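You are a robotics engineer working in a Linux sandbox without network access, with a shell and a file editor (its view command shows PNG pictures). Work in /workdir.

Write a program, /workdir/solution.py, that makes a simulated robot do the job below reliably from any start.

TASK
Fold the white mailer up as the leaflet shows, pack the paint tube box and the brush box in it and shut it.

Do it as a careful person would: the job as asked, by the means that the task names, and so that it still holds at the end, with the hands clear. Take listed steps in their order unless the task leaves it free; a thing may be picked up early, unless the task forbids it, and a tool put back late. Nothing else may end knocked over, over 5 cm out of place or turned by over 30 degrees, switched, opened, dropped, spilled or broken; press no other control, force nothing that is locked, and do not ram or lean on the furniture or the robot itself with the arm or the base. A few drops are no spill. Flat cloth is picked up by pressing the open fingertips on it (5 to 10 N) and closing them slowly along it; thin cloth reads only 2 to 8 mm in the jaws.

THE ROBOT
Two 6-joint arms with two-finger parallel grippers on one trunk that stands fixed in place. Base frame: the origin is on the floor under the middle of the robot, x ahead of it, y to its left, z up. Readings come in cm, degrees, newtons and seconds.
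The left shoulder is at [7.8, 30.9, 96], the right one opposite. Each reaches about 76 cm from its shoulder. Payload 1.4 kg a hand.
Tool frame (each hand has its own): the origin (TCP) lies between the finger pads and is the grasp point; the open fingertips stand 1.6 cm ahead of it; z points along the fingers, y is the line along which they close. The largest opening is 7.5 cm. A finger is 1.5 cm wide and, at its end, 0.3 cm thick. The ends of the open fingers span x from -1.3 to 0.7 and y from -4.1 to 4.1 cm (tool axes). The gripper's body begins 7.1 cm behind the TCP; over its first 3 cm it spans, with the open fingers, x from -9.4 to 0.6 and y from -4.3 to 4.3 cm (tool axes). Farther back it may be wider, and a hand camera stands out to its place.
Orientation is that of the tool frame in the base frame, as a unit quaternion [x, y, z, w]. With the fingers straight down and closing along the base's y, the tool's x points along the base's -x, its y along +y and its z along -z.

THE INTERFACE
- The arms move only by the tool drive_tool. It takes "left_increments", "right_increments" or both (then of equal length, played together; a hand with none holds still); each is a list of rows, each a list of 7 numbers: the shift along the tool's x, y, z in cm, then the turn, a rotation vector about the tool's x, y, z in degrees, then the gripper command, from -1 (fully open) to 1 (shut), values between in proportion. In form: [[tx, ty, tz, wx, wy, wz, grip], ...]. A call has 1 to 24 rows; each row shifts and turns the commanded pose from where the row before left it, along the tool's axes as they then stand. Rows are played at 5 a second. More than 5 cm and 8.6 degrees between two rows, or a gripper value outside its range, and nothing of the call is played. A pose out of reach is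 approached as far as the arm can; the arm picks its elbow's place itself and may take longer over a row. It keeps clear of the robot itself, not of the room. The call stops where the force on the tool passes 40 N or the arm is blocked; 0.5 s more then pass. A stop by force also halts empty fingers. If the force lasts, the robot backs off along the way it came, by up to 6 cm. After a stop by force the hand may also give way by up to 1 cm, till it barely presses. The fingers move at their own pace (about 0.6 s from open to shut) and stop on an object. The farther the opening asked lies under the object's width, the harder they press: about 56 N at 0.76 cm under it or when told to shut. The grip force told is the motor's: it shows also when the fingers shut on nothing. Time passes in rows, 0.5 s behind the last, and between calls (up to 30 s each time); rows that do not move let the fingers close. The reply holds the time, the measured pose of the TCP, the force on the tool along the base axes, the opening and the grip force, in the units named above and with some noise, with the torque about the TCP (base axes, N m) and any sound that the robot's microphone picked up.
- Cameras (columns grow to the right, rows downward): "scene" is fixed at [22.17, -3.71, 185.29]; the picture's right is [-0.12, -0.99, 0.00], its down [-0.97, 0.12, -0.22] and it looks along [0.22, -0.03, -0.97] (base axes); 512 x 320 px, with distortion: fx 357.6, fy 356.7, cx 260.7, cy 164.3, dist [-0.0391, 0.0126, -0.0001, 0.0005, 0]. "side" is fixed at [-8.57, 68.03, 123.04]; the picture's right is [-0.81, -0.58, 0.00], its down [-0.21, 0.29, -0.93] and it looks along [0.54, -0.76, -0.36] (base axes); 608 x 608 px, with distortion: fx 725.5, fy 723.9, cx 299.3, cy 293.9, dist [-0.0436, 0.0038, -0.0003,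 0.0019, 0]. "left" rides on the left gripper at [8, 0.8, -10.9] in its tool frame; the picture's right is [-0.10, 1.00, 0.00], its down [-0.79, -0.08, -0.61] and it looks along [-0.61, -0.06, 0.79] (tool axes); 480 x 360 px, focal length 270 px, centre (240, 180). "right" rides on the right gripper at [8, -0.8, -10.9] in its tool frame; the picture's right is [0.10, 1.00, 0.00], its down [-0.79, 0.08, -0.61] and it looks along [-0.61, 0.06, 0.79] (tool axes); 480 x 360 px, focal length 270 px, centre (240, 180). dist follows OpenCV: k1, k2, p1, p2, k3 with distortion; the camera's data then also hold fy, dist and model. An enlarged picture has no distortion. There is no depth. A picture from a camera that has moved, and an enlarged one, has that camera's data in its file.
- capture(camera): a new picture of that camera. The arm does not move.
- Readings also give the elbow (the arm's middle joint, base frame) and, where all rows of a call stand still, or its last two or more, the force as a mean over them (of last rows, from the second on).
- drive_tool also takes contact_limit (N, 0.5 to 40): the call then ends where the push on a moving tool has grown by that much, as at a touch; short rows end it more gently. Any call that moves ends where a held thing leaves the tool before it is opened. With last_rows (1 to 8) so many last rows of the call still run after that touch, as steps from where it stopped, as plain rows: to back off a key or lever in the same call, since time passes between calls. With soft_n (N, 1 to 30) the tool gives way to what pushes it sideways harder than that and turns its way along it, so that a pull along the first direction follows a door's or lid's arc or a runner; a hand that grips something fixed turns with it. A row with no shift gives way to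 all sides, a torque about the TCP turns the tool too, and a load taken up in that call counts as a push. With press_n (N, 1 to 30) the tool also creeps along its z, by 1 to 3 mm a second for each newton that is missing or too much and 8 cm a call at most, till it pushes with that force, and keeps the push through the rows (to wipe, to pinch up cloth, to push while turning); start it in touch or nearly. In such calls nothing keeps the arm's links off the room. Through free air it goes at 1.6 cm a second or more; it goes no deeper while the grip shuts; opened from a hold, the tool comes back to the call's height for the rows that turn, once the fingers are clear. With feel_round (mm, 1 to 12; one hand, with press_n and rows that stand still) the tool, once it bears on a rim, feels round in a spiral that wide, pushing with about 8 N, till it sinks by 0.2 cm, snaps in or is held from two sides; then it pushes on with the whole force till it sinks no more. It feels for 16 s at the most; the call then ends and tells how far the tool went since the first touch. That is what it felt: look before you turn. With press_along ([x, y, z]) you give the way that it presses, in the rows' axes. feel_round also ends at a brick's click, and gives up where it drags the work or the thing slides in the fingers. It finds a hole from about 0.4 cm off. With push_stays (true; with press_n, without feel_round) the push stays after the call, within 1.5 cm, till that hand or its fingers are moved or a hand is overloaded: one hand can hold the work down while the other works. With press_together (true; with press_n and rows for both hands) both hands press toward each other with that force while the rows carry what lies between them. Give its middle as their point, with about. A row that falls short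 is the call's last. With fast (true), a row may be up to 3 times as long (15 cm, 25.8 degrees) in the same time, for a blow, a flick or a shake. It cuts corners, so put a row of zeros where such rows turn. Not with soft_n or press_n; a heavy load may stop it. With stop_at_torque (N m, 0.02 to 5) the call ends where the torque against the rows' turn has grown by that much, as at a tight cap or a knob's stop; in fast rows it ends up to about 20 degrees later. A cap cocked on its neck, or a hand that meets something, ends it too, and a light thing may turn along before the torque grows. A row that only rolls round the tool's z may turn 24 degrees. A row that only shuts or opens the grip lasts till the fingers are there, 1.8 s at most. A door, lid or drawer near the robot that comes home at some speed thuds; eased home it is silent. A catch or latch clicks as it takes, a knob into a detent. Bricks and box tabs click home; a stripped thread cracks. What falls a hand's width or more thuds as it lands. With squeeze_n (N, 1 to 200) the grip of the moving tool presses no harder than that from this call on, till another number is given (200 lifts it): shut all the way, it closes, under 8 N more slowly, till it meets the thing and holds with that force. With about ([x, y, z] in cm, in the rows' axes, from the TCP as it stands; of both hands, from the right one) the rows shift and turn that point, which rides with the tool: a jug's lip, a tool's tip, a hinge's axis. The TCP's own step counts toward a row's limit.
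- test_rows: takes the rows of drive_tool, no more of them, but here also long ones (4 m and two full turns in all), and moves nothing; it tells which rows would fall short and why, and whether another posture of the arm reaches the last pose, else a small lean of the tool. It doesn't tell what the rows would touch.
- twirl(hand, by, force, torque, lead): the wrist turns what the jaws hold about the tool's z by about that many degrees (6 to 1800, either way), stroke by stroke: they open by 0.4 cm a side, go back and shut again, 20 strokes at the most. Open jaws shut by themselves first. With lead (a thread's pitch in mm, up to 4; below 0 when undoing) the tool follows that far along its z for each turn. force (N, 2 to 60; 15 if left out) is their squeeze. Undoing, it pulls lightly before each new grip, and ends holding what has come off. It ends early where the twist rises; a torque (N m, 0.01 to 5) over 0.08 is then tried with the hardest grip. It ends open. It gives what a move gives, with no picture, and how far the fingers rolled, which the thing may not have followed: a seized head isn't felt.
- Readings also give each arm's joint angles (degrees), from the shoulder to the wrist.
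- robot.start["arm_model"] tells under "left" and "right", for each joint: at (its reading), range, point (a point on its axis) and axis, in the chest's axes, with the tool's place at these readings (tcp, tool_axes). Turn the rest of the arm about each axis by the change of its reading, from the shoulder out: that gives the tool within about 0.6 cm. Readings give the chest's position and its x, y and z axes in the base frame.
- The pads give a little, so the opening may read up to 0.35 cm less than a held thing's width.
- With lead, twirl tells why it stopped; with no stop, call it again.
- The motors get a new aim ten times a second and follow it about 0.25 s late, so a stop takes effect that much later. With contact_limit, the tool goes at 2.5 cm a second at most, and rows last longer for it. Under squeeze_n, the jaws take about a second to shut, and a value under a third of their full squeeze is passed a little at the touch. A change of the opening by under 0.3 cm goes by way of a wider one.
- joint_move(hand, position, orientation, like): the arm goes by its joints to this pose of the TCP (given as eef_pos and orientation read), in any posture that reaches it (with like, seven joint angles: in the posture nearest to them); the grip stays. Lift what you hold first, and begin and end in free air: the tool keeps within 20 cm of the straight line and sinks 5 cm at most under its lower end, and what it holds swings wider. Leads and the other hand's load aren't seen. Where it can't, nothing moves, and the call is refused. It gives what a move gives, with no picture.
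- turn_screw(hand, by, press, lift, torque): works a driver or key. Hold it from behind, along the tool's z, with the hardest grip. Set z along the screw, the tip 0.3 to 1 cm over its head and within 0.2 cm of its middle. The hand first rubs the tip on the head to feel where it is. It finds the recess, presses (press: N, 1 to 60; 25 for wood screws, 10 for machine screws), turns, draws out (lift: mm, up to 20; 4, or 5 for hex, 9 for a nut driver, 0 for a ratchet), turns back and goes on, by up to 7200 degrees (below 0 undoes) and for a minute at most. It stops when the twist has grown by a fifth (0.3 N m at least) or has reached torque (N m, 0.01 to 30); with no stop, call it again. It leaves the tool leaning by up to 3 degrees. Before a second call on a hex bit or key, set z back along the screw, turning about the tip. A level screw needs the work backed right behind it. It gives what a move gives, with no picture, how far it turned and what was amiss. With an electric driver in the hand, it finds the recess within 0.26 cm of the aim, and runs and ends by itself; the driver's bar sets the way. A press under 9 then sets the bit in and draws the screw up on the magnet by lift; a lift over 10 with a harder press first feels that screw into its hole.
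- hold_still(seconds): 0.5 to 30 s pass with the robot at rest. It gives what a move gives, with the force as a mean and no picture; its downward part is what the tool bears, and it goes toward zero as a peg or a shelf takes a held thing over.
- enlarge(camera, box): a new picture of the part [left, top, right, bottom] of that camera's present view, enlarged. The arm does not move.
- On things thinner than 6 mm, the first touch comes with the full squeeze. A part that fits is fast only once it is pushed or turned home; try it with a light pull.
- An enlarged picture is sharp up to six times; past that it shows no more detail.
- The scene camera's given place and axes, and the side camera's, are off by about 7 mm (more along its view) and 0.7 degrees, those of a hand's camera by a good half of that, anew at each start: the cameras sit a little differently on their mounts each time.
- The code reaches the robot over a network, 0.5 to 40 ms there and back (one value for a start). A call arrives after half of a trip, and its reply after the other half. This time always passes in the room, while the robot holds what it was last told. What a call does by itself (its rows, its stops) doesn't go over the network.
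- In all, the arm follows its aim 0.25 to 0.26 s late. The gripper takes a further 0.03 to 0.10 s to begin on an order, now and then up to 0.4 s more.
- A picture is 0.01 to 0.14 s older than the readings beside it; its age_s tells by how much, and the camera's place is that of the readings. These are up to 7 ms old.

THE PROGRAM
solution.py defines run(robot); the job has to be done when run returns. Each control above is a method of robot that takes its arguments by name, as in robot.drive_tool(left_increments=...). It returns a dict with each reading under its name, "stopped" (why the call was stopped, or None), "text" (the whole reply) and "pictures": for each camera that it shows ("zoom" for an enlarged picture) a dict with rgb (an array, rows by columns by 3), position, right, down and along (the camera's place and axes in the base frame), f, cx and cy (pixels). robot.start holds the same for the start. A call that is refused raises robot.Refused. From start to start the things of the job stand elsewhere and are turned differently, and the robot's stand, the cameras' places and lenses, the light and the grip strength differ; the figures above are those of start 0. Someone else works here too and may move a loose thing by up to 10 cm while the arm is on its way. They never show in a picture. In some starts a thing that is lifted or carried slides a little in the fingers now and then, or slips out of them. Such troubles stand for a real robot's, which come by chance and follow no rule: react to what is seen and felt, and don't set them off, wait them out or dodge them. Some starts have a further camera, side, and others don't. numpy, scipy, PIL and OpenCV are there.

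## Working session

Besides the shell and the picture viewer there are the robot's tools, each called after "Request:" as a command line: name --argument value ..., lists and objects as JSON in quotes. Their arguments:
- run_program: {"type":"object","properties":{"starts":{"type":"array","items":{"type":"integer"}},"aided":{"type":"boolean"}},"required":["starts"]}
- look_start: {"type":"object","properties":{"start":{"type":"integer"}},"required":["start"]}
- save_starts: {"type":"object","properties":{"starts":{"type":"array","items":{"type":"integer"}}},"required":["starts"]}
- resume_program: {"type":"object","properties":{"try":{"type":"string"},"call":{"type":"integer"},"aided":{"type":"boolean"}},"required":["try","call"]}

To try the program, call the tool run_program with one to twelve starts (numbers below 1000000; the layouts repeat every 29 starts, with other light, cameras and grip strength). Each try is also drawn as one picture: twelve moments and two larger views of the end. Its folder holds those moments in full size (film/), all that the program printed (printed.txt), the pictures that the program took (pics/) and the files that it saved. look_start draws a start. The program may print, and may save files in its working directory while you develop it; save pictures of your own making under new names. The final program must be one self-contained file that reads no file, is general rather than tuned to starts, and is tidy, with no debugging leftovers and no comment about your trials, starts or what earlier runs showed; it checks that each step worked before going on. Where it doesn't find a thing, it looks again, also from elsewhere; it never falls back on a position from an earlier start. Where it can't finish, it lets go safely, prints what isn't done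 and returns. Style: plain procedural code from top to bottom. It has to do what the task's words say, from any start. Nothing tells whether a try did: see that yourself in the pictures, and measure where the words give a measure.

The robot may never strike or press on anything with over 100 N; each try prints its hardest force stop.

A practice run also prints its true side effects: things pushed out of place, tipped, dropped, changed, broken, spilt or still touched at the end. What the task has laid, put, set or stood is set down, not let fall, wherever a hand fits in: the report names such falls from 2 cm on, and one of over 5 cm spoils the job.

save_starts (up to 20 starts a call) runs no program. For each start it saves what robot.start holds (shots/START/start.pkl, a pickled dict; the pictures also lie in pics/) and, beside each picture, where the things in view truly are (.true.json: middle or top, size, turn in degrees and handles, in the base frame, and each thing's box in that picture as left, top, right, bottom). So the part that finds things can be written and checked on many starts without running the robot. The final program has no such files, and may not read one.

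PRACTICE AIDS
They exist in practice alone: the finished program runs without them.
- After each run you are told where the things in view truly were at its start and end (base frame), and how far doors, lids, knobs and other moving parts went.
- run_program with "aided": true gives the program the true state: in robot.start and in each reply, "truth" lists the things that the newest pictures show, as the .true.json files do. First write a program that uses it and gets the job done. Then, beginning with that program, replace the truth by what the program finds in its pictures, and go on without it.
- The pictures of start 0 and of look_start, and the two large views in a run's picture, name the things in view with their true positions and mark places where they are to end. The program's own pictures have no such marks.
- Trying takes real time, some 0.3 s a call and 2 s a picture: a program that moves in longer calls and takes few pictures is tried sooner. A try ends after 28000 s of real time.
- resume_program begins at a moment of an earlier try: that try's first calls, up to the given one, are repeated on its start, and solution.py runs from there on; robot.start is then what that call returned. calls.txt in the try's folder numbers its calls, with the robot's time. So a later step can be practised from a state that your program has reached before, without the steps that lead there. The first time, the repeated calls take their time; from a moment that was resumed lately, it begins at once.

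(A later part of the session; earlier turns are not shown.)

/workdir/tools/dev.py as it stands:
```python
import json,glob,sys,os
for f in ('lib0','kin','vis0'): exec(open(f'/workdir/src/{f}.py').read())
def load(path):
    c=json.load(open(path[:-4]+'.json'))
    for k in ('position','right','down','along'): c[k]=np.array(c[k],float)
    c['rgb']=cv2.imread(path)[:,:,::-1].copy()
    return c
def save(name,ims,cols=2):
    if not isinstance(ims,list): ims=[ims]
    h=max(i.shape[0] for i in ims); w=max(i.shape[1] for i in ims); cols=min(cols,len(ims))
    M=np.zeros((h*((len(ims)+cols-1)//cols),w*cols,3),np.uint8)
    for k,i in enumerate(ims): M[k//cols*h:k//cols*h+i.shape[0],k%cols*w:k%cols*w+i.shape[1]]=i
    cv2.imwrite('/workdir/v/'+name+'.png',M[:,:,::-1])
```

```bash
cd /workdir; ls; wc -l src/*.py; cat src/lib1.py
```

```text
__pycache__
b.sh
mk.py
p.sh
pics
runs
shots
solution.py
src
start0
tools
v
   18 src/dev.py
   27 src/e1.py
   23 src/e2.py
   17 src/e3.py
   28 src/e4.py
   18 src/e5.py
   23 src/kin.py
  105 src/lib0.py
  163 src/lib1.py
   73 src/s1.py
  132 src/s2.py
  124 src/vis0.py
  751 total
import time, pickle
import numpy as np, cv2
from scipy.spatial.transform import Rotation as Rot
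np.set_printoptions(precision=1,suppress=True,linewidth=200)
S={}
HANDS=('left','right'); L_,R_=HANDS
SIDE={'left':1,'right':-1}
TIP=np.array([0.0,0,1.45])
LAG_UP=np.array([.29,.58,.52,.42,.38,.42]); LAG_DOWN=np.array([.29,.95,.55,.42,.4,.38])
def unit(v):
    v=np.asarray(v,float); return v/np.linalg.norm(v)
def rot(v): return Rot.from_rotvec(np.asarray(v,float),degrees=True).as_matrix()
def rvec(R): return Rot.from_matrix(R).as_rotvec(degrees=True)
def frame(z,x=None,y=None):
    z=unit(z)
    if y is None: y=np.cross(z,x)
    x=unit(np.cross(y,z)); return np.stack([x,np.cross(z,x),z],1)
def ori(az,tilt,xaz):
    a,b=np.radians([az,xaz])
    return rot(np.array([np.sin(a),-np.cos(a),0])*tilt)@frame([0,0,-1],x=[np.cos(b),np.sin(b),0])
def read(h):
    r=S['last']; return np.array(r[h+'_eef_pos'],float),Rot.from_quat(r[h+'_orientation']).as_matrix()
def true_pose(h,q,cal=None):
    cal=S[h]['cal'] if cal is None else cal
    p,R=fk(h,q+cal[:6]); R=R@rot(cal[9:12]); return p+cal[6:9]+R@TIP,R
def joints_for(h,tip,R):
    cal=S[h]['cal']; q,m=ik(h,tip-R@TIP-cal[6:9],R@rot(-cal[9:12])); q=q-cal[:6]
    return q,min(m,(q-LIM[:,0]).min(),(LIM[:,1]-q).min())
def now(h): return true_pose(h,ik(h,*read(h))[0])
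def tob(p,R=None):
    o,Rb=S['box']; return Rb.T@(p-o) if R is None else (Rb.T@(p-o),Rb.T@R)
def tipb(h): return tob(now(h)[0])
def rebase(h):
    H=S[h]; H['cmd']=read(h); H['aim']=now(h); H['q']=ik(h,*read(h))[0]; H['lead']=np.zeros(6); H['F']=np.zeros(3)
def begin(robot):
    S['robot']=robot; S['last']=robot.start; S['n']=0
    for h in HANDS:
        S[h]={'cal':np.zeros(12),'shots':[],'g':1-2*robot.start[h+'_finger_gap']/7.5 if .3<robot.start[h+'_finger_gap']<7.3 else (-1. if robot.start[h+'_finger_gap']>7 else 1.)}; rebase(h)
def gap(x): return float(np.clip(1-2*x/7.5,-1,1))
def B(tip,R=None,g=None,F=None):
    o,Rb=S['box']; return (None if tip is None else o+Rb@np.array(tip,float),None if R is None else Rb@R,g,None if F is None else Rb@np.array(F,float))
KP=np.array([80,80,80,10,10,10.])
def jac(h,q):
    p,R=fk(h,q); J=[]
    for d in np.eye(6)*.01:
        p2,R2=fk(h,q+d); J.append((p2+R2@TIP-p-R@TIP)/np.radians(.01)/100)
    return np.array(J)
def go(left=None,right=None,step=2.5,turn=6.0,n=1,hold=0,ff=1.0,**kw):
    T={h:(t if isinstance(t,list) else [t]) for h,t in (('left',left),('right',right)) if t is not None}
    K=max(len(t) for t in T.values()); way={h:[] for h in T}; cur={h:(*S[h]['aim'],S[h]['g'],S[h]['F']) for h in T}
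    for k in range(K):
        N=n; nxt={}
        for h,t in T.items():
            t=t[min(k,len(t)-1)]; t=tuple(t)+(None,)*(4-len(t))
            nxt[h]=[a if b is None else b for a,b in zip(cur[h],t)]
            N=max(N,int(np.ceil(np.linalg.norm(nxt[h][0]-cur[h][0])/step+np.linalg.norm(nxt[h][3]-cur[h][3])/3-1e-6)),int(np.ceil(np.linalg.norm(rvec(cur[h][1].T@nxt[h][1]))/turn-1e-6)))
        for h in T:
            p,R,g,F=cur[h]; w=rvec(R.T@nxt[h][1])
            way[h]+=[(p+(nxt[h][0]-p)*f,R@rot(w*f),nxt[h][2],F+(nxt[h][3]-F)*f) for f in np.arange(1,N+1)/N]
        cur=nxt
    rows={}
    for h in T:
        H=S[h]; rows[h]=[]; p0,R0=H['cmd']; worst=99
        q=ik(h,*read(h))[0]; H['lead']=np.clip(H['lead']+H['q']-q,-LAG_DOWN,LAG_UP); H['q']=q
        for tip,R,g,F in way[h]+[way[h][-1]]*hold:
            q,m=joints_for(h,tip,R); d=q-H['q']; worst=min(worst,m)
            H['lead']=np.clip(H['lead']+d*6,-LAG_DOWN*ff,LAG_UP*ff); H['q']=q
            p,Rc=fk(h,q+H['lead']+(np.degrees(jac(h,q)@F/KP) if F.any() else 0))
            rows[h].append([*map(float,R0.T@(p-p0)),*map(float,rvec(R0.T@Rc)),float(g)]); p0,R0=p,Rc
        if worst<2.5: print('MARGIN',h,worst,q)
        H['cmd']=(p0,R0); H['aim']=(tip,R); H['g']=g; H['F']=F
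    for i in range(0,len(rows[h]),24):
        r=S['last']=S['robot'].drive_tool(**{h+'_increments':rows[h][i:i+24] for h in T},**kw); S['n']+=1
        odd=[l for l in r['text'].split('\n') if not l.startswith(('clock','left_','right_','chest','truth','left joints allow','right joints allow','stops so far'))]
        if odd: print(S['n'],'TEXT',odd)
        if r['stopped']:
            for h in T: rebase(h)
            assert S.get('may_stop')
            break
    return r
def settle(h,times=2,axes=np.eye(3),limit=6):
    for _ in range(times):
        e=axes.T@axes@(S[h]['aim'][0]-now(h)[0])
        if np.linalg.norm(e)<.08: break
        go(**{h:(None,None,None,S[h]['F']+np.clip(2.5*e,-limit/times,limit/times))},n=2)
def show(tag,hs=HANDS):
    r=S['last']
    for h in hs:
        print(S['n'],tag,h[0],'tip',tipb(h),'err',S['box'][1].T@(now(h)[0]-S[h]['aim'][0]),'F',(S['box'][1].T@r[h+'_wrist_force']).round().astype(int),'g',r[h+'_finger_gap'])
def cap(c):
    S['n']+=1; r=S['robot'].capture(camera=c); S['tr']=r.get('truth',[]); return r['pictures'][c]
SHORT={'right ':'R','left ':'L','front ear':'fe','back ear':'be','outer wall':'out','inner wall':'in','wall top':'top',' wall':'','lid wing':'wing'}
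def truth(tag,T=None):
    T=S['tr'] if T is None else T; s=' '.join(f"{t['name'][13:]}={t['now']:.0f}" for t in sorted(T,key=lambda t:t['name']) if 'now' in t and abs(t['now'])>=2.5)
    for a,b in SHORT.items(): s=s.replace(a,b)
    print(S['n'],tag,s,*['@%s %s %s y%d t%d'%(*t['centre'],t['yaw']+90,t['tilt']) for t in T if t['name']=='white mailer'])
def look(tag,*cams):
    T={}
    for c in cams or ('right',):
        cap(c); T.update({t['name']:t for t in S['tr']})
    S['tr']=list(T.values()); truth(tag)
def thing(name):
    t=[t for t in S['tr'] if t['name']==name]
    if not t: cap('scene'); t=[t for t in S['tr'] if t['name']==name]
    return t[0]
def true_box():
    if S.get("dry"): return
    t=thing('white mailer'); S['box']=(np.array([*t['centre'][:2],74]),rot([0,0,t['yaw']+90]))
def proj(c,P):
    d=np.asarray(P,float)-c['position']
    z=d@c['along']; x=d@c['right']/z; y=d@c['down']/z
    if c.get('dist') is not None:
        k1,k2,p1,p2,k3=c['dist']; r=x*x+y*y; g=1+k1*r+k2*r*r+k3*r**3
        x,y=x*g+2*p1*x*y+p2*(r+2*x*x), y*g+p1*(r+2*y*y)+2*p2*x*y
    return np.stack([c['f']*x+c['cx'],c.get('fy',c['f'])*y+c['cy']],-1)
def zoom(cam,P,rad):
    c=S.setdefault('cam_'+cam,None) or cap(cam); S['cam_'+cam]=c
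    q=proj(c,P); w=rad*c['f']/((np.array(P)-c['position'])@c['along']); H,W=c['rgb'].shape[:2]
    wx=w*W/H
    b=[int(max(0,q[0]-wx)),int(max(0,q[1]-w)),int(min(W,q[0]+wx)),int(min(H,q[1]+w))]
    S['n']+=1; r=S['robot'].enlarge(camera=cam,box=b); S['tr']=r.get('truth',[])
    return r['pictures']['zoom']
def hand_cam(h):
    c=cap(h); p,R=read(h); tip,Rt=now(h)
    if 'mount' not in S[h]:
        m=mount(c,p,R); print('mount',h,m); S[h]['mount']=m[0]
    c['position']=tip+Rt@(R.T@(c['position']-p)+S[h]['mount']-TIP)
    for k in ('right','down','along'): c[k]=Rt@R.T@c[k]
    return c
def calib(h,ang={},names=None):
    o,Rb=S['box']; c=hand_cam(h); tip,R=now(h); H=S[h]
    x,cc,q,m=fit_cam(cam_in(c,o,Rb),ang,tob(tip),names)
    H['shots'].append((ik(h,*read(h))[0],tip+Rb@x[:3],rot(Rb@x[3:])@R))
    def res(cal):
        e=[cal/([1.5]*6+[1.]*3+[.5]*3)]
        for qq,p,R in H['shots']:
            p2,R2=true_pose(h,qq,cal); e+=[(p2-p)/.1,rvec(R2@R.T)/.25]
        return np.concatenate(e)
    H['cal']=least_squares(res,H['cal']).x; H['aim']=true_pose(h,H['q'])
    print('calib',h,x,q[:2])
BULK=np.array([[9,0,-12],[.6,4.3,-8],[.6,-4.3,-8],[-9.4,4.3,-8],[-9.4,-4.3,-8],[-4.45,0,-13],[-4.45,0,-17]])
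def room(h,tip,R):
    q,m=joints_for(h,tip,R); P=tip+(BULK-TIP)@R.T
    return min(m/3,(np.hypot(np.maximum(P[:,0]-13,0),np.maximum(np.abs(P[:,2]-90.5)-1.5,0))-[2,0,0,0,0,3.5,3.5]).min())
def easy(h,t):
    tip,R=t[:2]; e=unit([*(tip[:2]-[6,30*SIDE[h]]),0]); best=None
    for a in sorted(range(-30,46,3),key=abs):
        Q=rot(np.cross(e,[0,0,1])*a)@R; m=room(h,tip,Q)
        if best is None or m>best[0]: best=(m,Q)
        if m>2.5: break
    return (tip,best[1],*t[2:])
def setup():
    S['tr']=S['robot'].start['truth']; true_box(); o,Rb=S['box']
    for k,(tip,a) in enumerate((([0,10,9],(90,15,130)),([0,11,5],(70,28,80)),([0,14,6],(90,40,150)))):
        go(**{h:easy(h,(B(np.array(tip)*[1,s,1])[0],ori(-a[0]*s,a[1],a[2]*s),-1)) for h,s in SIDE.items()})
        for h in HANDS: calib(h)
    print('CAL',{h:(S[h]['cal'].round(3).tolist(),S[h]['mount'].round(3).tolist()) for h in HANDS})

def preset(cal):
    S['tr']=S['robot'].start['truth']; true_box()
    for h in HANDS: S[h]['cal']=np.array(cal[h][0]); S[h]['mount']=np.array(cal[h][1]); rebase(h)
CAL0={'left': ([-0.24, 0.211, 0.589, 2.372, -0.346, -0.451, 1.328, 0.081, -0.125, 0.142, 0.245, 0.118], [0.818, -0.06, -0.532]), 'right': ([-0.871, -0.258, 0.51, 0.057, 0.06, 1.094, -0.012, 0.38, -0.094, -0.107, 0.411, 0.138], [-0.257, 0.382, 0.563])}
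Z3=(0,0,0)
```

```bash
cd /workdir; cat src/s2.py; cat src/dev.py; cat mk.py
```

```text
def pad(s,v,w,lean=8,fwd=-3,yaw=15,F=None,g=3,U=2.6,grip=None):
    R=rot([0,0,-s*yaw])@ori(-90*s,lean,180)@rot([0,-fwd,0]); return B(np.array([U,v*s,w])-s*R[:,1]*g/2+.6*R[:,0],R,gap(g) if grip is None else grip,F)
def about(t,point,turn,shift=Z3):
    o,Rb=S['box']; c=o+Rb@np.array(point,float); Q=rot(Rb@np.array(turn,float)); return (c+Q@(t[0]-c)+Rb@np.array(shift,float),Q@t[1],*t[2:])
def up(t,dz,g=None): return (t[0]+[0,0,dz],t[1],g)
def polar(side,r,a,v,off=0):
    a=np.radians(a); return np.array([side*(4.4+r*np.cos(a)+off*np.sin(a)),v,.15+r*np.sin(a)-off*np.cos(a)])
ITEMS={R_:('paint tube box',4.),L_:('brush box',3.)}
def start(): preset(CAL0)
def park():
    T={};P={}
    for h,(name,H) in ITEMS.items():
        t=thing(name); az=(t['yaw']+90)%180-90; p=np.array([*t['centre'][:2],74+H-2.2])
        lean=next((a for a in range(0,50,3) if min(room(h,p+[0,0,z],ori(az,a,az+180)) for z in (0,7))>2),45)
        T[h]=(p,ori(az,lean,az+180),gap(4.5)); az=0; P[h]=(np.array([53,33*SIDE[h]-4,p[2]+.05]),ori(az,lean,az+180),None)
    go(**{h:[up(t,7,gap(4.5)),t] for h,t in T.items()}); go(**T,n=2)
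    go(**{h:(None,None,1) for h in T},n=5,squeeze_n=20)
    go(**{h:[up(T[h],2),up(P[h],2),up(P[h],.3)] for h in T}); go(**P,n=3)
    go(**{h:(None,None,gap(4.5)) for h in T},n=3,squeeze_n=200); go(**{h:up(P[h],8) for h in T}); look('parked','scene')
def sides():
    s=S['s']; return s,HANDS[::s][0],HANDS[::s][1]
def flank(s,lean,fwd): return ori(-90*s,lean,180)@rot([0,-fwd,0])
def inner(s,a,fwd,g=.3,grip=None,d=1.1,U=2.6):
    a=np.radians(a); R=flank(s,90-np.degrees(a),fwd)
    return B(np.array([U,s*(13.7+d*np.cos(a)),.15+d*np.sin(a)])+.6*R[:,0],R,gap(g) if grip is None else grip,Z3)
def scoop():
    S['s']=-1; s,A,Bk=sides(); low=.02
    go(**{h:[pad(s,19.3,6),pad(s,19.2,.6)] for h,s in SIDE.items()})
    go(**{h:[pad(s,19.1,low),pad(s,19.1,low,F=[0,0,-1])] for h,s in SIDE.items()},step=.3,n=2)
    go(**{h:pad(s,18.55,low,F=[0,-2.5*s,-.7]) for h,s in SIDE.items()},n=4)
    go(**{A:[pad(s,18.45,1.8,F=[0,-2.5*s,0]),pad(s,18.45,1.8,8,30,15),pad(s,18.45,1.8,50,30,0)]},step=.6,turn=8)
    go(**{A:[pad(s,16,1.2,50,30,0,F=[0,-s,0]),pad(s,14.8,.6,50,30,0,F=[0,-s,0])]},step=.6)
    go(**{A:[pad(s,14.8,.6,50,30,0,g=g,F=Z3) for g in (2.4,1.8,1.2,.6)]+[pad(s,14.8,.6,50,30,0,g=.3,grip=1)]},n=2,hold=2)
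    go(**{Bk:[pad(-s,19.5,2,F=Z3),pad(-s,16,12)]}); look('held',A,Bk); true_box()
    S['grip']=tob(*now(A))
def held(a=0,g=1): 
    s=S['s']; return about(B(*S['grip'],g,Z3),[0,13.7*s,.15],[a*s,0,0])
def carry(o,yaw):
    S['box']=(np.array([*o,74.]),rot([0,0,yaw]))
def press(h,u,v,g,R,N=10,high=7):
    go(**{h:[B([u,v,high],R,gap(g),Z3),B([u,v,.8])]}); go(**{h:B([u,v,.25],F=[0,0,-N])},n=4)
def let_go():
    s,A,Bk=sides(); t=held(0,gap(3)); t=about(t,Z3,Z3,[0,0,.5]); go(**{A:t},n=3); go(**{A:[about(t,Z3,Z3,[0,5.5*s,.3]),about(t,Z3,Z3,[0,6*s,6])]})
def crease():
    s,A,Bk=sides()
    path=[about(held(),[4.4,0,0],[0,b,0],[0,0,-.3*b/45]) for b in np.linspace(0,45,5)]
    go(**{A:path},hold=5); 
    go(**{A:path[::-1]}); carry([39,-4],0); go(**{A:held(0)}); look('down',A,Bk); true_box()
    press(Bk,-1.8,-6*s,4,ori(90*s,40,-90*s)); look('pressed',A,Bk); true_box(); let_go(); look('free',A,Bk); true_box()
def tangent(side,a,T): a=np.radians(a); return T*np.array([-side*np.sin(a),0,np.cos(a)])
def lifter(s,a,r,v,g,lean=50,fwd=0,T=0,drop=0,grip=None):
    z=flank(s,lean,fwd)[:,2]; R=frame(z,y=-s*tangent(1,a,1))
    off=.15+(6.73-v)*.83*np.cos(np.radians(a))+drop
    return B(polar(1,r,a,v*s,off)-s*R[:,1]*g/2,R,gap(g) if grip is None else grip,tangent(1,a,T))
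def lid_up():
    s,A,Bk=sides(); t=lifter(s,10,14.7,5.3,3,50,15,0,1.1)
    go(**{A:[about(t,Z3,Z3,[0,7*s,6]),about(t,Z3,Z3,[0,3.5*s,0]),t]})
    go(**{A:[lifter(s,a,14.7,5.3,3,50,15*max(0,1-a/50),1.5) for a in np.linspace(10,88,10)]})
    go(**{A:[lifter(s,90,13,4,3,52,0,1.5),lifter(s,90,11.2,1.5,3,55,0,1.5)]})
    go(**{A:[lifter(s,90,11.2,1.5,g,55,0,1.5) for g in (2,1)]+[lifter(s,90,11.2,1.5,.3,55,0,1.5,0,1)]},n=2,hold=2); show('gripped',[A]); look('gripped',A,Bk); true_box()
    assert S['last'][A+'_finger_gap']>.1 or S.get('dry')
    S['grip']=(np.array([4.4,tipb(A)[1],tipb(A)[2]]),tob(*S[A]['aim'])[1])
def lid_at(wall,lid,F=Z3,shift=Z3):
    t=about(B(*S['grip'],1,F),[4.4,0,5.02],[0,90-lid,0]); return about(t,Z3,Z3,polar(1,4.87,wall,0)-[4.4,0,5.02]+shift)
def wait(t): S['robot'].hold_still(seconds=t); S['n']+=1
def zfold():
    s,A,Bk=sides()
    go(**{A:lid_at(90,90,[-2,0,-7])},n=3); go(**{Bk:[B([-1.8,-6*s,1],F=Z3),B([-3,-12*s,8]),B([-4,-20*s,14],ori(90*s,30,-90*s),-1)]})
    for a,l in ((110,105),(130,120),(150,128),(168,130)):
        b=np.radians(a); go(**{A:lid_at(a,l,tangent(1,a,3+(a-110)*.06)-(6-(a-110)*.08)*np.array([np.cos(b),0,np.sin(b)]))},n=5)
    go(**{A:(None,None,None,S[A]['F']+[0,0,-2.5])},n=3); show('fold',[A]); look('fold',A,Bk); wait(30); look('fold',A,Bk)
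    go(**{A:[lid_at(130,110),lid_at(95,92)]},n=3); go(**{A:lid_at(90,90,shift=[0,0,1.5])}); look('lifted',A,Bk)
    carry([43,4*s],10*s); go(**{A:[lid_at(90,90,shift=[0,0,1.5]),lid_at(90,90),hold_down()]}); look('station',A,Bk); true_box(); show('station',[A])
def hold_down(wall=88,lid=88,N=14): return lid_at(wall,lid,[-N*np.cos(np.radians(wall)),0,-N])
def angle(name):
    t=thing('white mailer '+name); return t['now']
def plane(t,a,lean,flip=1):
    l=np.radians(lean); t,a=np.array(t,float),np.array(a,float); return frame(-np.sin(l)*t-np.cos(l)*a,x=flip*(np.cos(l)*t-np.sin(l)*a))
def upw(side,a): a=np.radians(a); return np.array([side*np.cos(a),0,np.sin(a)])
def front_at(s,a,g,off=0,r=3,tool=None,F=Z3,grip=None,lean=42):
    tool=a if tool is None else tool
    return B(polar(-1,r,a,3*s)+off*tangent(-1,tool,1),plane([0,s,0],upw(-1,tool),lean),gap(g) if grip is None else grip,F)
def front():
    s,A,Bk=sides(); s=-s; w,l=78,72
    t=front_at(s,45,6,1.5); go(**{A:[lid_at(88,88),lid_at(w,l,shift=[0,0,3.3])],Bk:[about(t,Z3,Z3,[0,14*s,8]),about(t,Z3,Z3,[0,12*s,.5])]}); look('lifted',A,Bk)
    go(**{Bk:t},step=1.5); 
    go(**{A:[lid_at(w,l,shift=[0,0,z]) for z in (2,1,0)]+[hold_down(N=5)],Bk:[front_at(s,45,5,1),front_at(s,45,3.5,.4),front_at(s,45,1.5),front_at(s,45,.3,grip=1)]},n=3,hold=3); 
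    go(**{A:hold_down(),Bk:[front_at(s,a,.3,grip=1) for a in (55,65,75,85,95,100)]}); look('up',A,Bk)
    go(**{Bk:[front_at(s,75,.3,grip=1),front_at(s,65,3),front_at(s,65,3,0,8)]},n=3); look('creased',A,Bk); true_box()
def shove(s,a,T=0):
    p=polar(-1,4.87,a,3*s,.5)-1.1*upw(-1,78) if a<78 else polar(-1,3.9,a,3*s,.4)
    return B(p,plane([0,s,0],upw(-1,78),32),1,tangent(-1,max(a-8,85),T))
def over():
    s,A,Bk=sides(); s=-s; a=angle('front wall'); t=shove(s,a); T=4
    go(**{A:hold_down(),Bk:[about(t,Z3,Z3,[-1.2,0,4]),about(t,Z3,Z3,[-1.2,0,0])]})
    go(**{Bk:[shove(s,a,3) for a in np.linspace(a,90,4)]},n=2); aim=90
    for k in range(12):
        p=tipb(Bk); a=np.degrees(np.arctan2(p[2]-.15,-4.4-p[0]))%360+6; T=np.clip(T+.1*(aim-a),2,12); print('(%.0f r%.1f T%.0f)'%(a,np.hypot(p[2]-.15,p[0]+4.4),T),end='')
        if a>143: break
        aim=min(a+15,153); go(**{Bk:shove(s,aim,T)},n=2)
    show('over',[Bk]); look('over',A,Bk); wait(25); look('over',A,Bk)
    go(**{Bk:[shove(s,130,3),shove(s,100,1),shove(s,70),up(shove(s,70),4)]},n=3); look('rest',A,Bk); true_box()
def wrap(h,o,t,n,a,lean,flip,pinch,push=1,lead=0,low=0,r=2.6,g=4.4,keep=False):
    o,t,n,a=[np.array(x,float) for x in (o,t,n,a)]; R=plane(t,a,lean,flip); z=R[:,2]
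    def P(T,N,g=g,back=0,grip=None,f=0,k=0): return B(o+T*t+(N-g/2)*n-back*z-k*low*a,rot(np.cross(n,a)*lead*k)@R,gap(g) if grip is None else grip,f*unit(T*n-N*t))
    go(**{h:[P(r,-2,0,6,k=1),P(r,-2,0,k=1)]})
    go(**{h:[P(r,-.3,0,f=push,k=1),P(.9*r,.43*r,0,f=push,k=1),P(.6*r,.8*r,0,f=push,k=1),*[P(1.2,2.2,g*j/4,f=push,k=1-j/4) for j in (1,2,3,4)],P(.3,2.5,f=push),P(-1.2,2.5,f=push),P(-2.6,2.5)]},n=2); show('wrapped',[h]); look('wrapped',h)
    go(**{h:[P(-2.6,1.4,2.4),P(-2.6,.6,.9),P(-2.6,.45,.6,grip=1)]},n=2,hold=pinch); show('pinched',[h])
    if not keep: go(**{h:[P(-2.6,1.4,2.4),P(-2.6,2.4),P(1,2.6),P(3,2.6,back=5)]},n=2); look('rest',*HANDS); true_box()
def ear(h,side,wall):
    s=SIDE[h]; wrap(h,polar(side,2.3 if side>0 else 2.5,wall,8*s),[0,s,0],tangent(side,wall,1),upw(side,wall),*((48,1,2,1.5,18,1,3) if side<0 else (45,-1,2)))
def fear():
    s,A,Bk=sides(); ear(Bk,-1,angle('front wall'))
def bear():
    s,A,Bk=sides(); go(**{A:hold_down(88,84),Bk:[B([-2,-18*s,12]),B([2,-18*s,10],flank(-s,45,0))]}); ear(Bk,1,88)
def roller(s,v,w,lean,g,F=Z3,grip=None,fwd=33,u=0):
    R=flank(s,lean,0)@rot([0,-fwd,0]); return B(np.array([u,v*s,w])+s*R[:,1]*g/2,R,gap(g) if grip is None else grip,F)
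def roll(h):
    s=SIDE[h]; arc=lambda a,r=8.3:(8.3+r*np.cos(np.radians(a))+.45*np.sin(np.radians(a)),.15+r*np.sin(np.radians(a))-.45*np.cos(np.radians(a)))
    go(**{h:[roller(s,*arc(a),l,0,fwd=f) for a,l,f in ((15,50,15),(30,48,20),(45,42,25),(60,35,30),(75,25,33),(90,18,33))]},n=2); show('raised',[h]); look('raised',*HANDS)
    go(**{h:[roller(s,v,w,18,g,F) for v,w,g,F in ((7.5,8,2,[0,-2*s,0]),(6,7.2,3.8,[0,-1.5*s,-1]),(5,5.6,4.8,[0,0,-2]))]},n=3); show('over',[h]); look('over',*HANDS)
    go(**{h:[roller(s,v,w,l,g,F) for v,w,l,g,F in ((4.9,4,14,4.6,[0,0,-2]),(5.2,2.2,6,4,[0,0,-1]))]},n=3); show('down',[h]); look('down',*HANDS)
    go(**{h:[roller(s,6.3,1.8,2,2.5),roller(s,7.1,1.8,0,1.5),roller(s,7.5,1.8,0,.95,grip=1)]},n=3,hold=4); show('pinched',[h]); look('pinched',*HANDS)
def side1():
    s,A,Bk=sides(); s=-s
    go(**{A:[lid_at(88,88),lid_at(80,76,shift=[0,0,2.2])],Bk:[roller(s,20.5,8,40,0,fwd=15),roller(s,20.5,.7,50,0,fwd=15)]}); look('lifted',A,Bk)
    go(**{Bk:roller(s,16.6,.7,50,0,fwd=15)},step=1); go(**{A:[lid_at(88,88),hold_down()]}); look('under',A,Bk); true_box()
    roll(Bk)
def test():
    s,A,Bk=sides(); s=-s
    go(**{Bk:[roller(s,6.5,1.8,0,3),roller(s,6.5,8,0,3)]},n=3); look('free',*HANDS)
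STAGES=[start,park,scoop,crease,lid_up,zfold,front,over,fear,bear,side1,test]
import builtins
def log(*a,**k): builtins.print(*a,**k,file=open('log.txt','a'))
def print(*a,**k):
    log(*a,**k)
    if S.get('loud') or any(isinstance(x,str) and x in ('TEXT','MARGIN') for x in a): builtins.print(*a,**k)
def checkpoint(name):
    keep={k:v for k,v in S.items() if k not in ('robot','last','tr') and not k.startswith('cam_')}
    pickle.dump(keep,open('ck_%s.pkl'%name,'wb')); log('== %s at call %d, t=%.0f'%(name,S['n'],S['last']['clock']))
def run(robot):
    begin(robot); todo=STAGES
    if RESUME:
        import base64
        S.update(pickle.loads(base64.b64decode(RESUME[1]))); S['tr']=robot.start.get('truth',[])
        todo=STAGES[[f.__name__ for f in STAGES].index(RESUME[0])+1:]
    for f in todo:
        if f.__name__==LOUD: S['loud']=True
        f(); checkpoint(f.__name__)
        if f.__name__==UNTIL: break
# usage: mk.py STAGEFILE [from=RUN:stage] [until=stage]
import sys,glob,base64,pickle,py_compile
a=dict(x.split('=') for x in sys.argv[2:]); src=''.join(open(f'/workdir/src/{n}.py').read()+'\n' for n in ('lib1','kin','vis0',*sys.argv[1].split(','),'dev'))
res=None
if 'from' in a:
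    run,st=a['from'].split(':'); d=sorted(glob.glob(f'/workdir/runs/{run}*'))[0]; raw=open(f'{d}/ck_{st}.pkl','rb').read()
    res=(st,base64.b64encode(raw).decode()); print('resume',d.split('/')[-1],'call',pickle.loads(raw)['n'])
open('/workdir/solution.py','w').write(src+f'RESUME={res!r}\nUNTIL={a.get("until")!r}\nLOUD={a.get("loud","start")!r}\n'); py_compile.compile('/workdir/solution.py')
```

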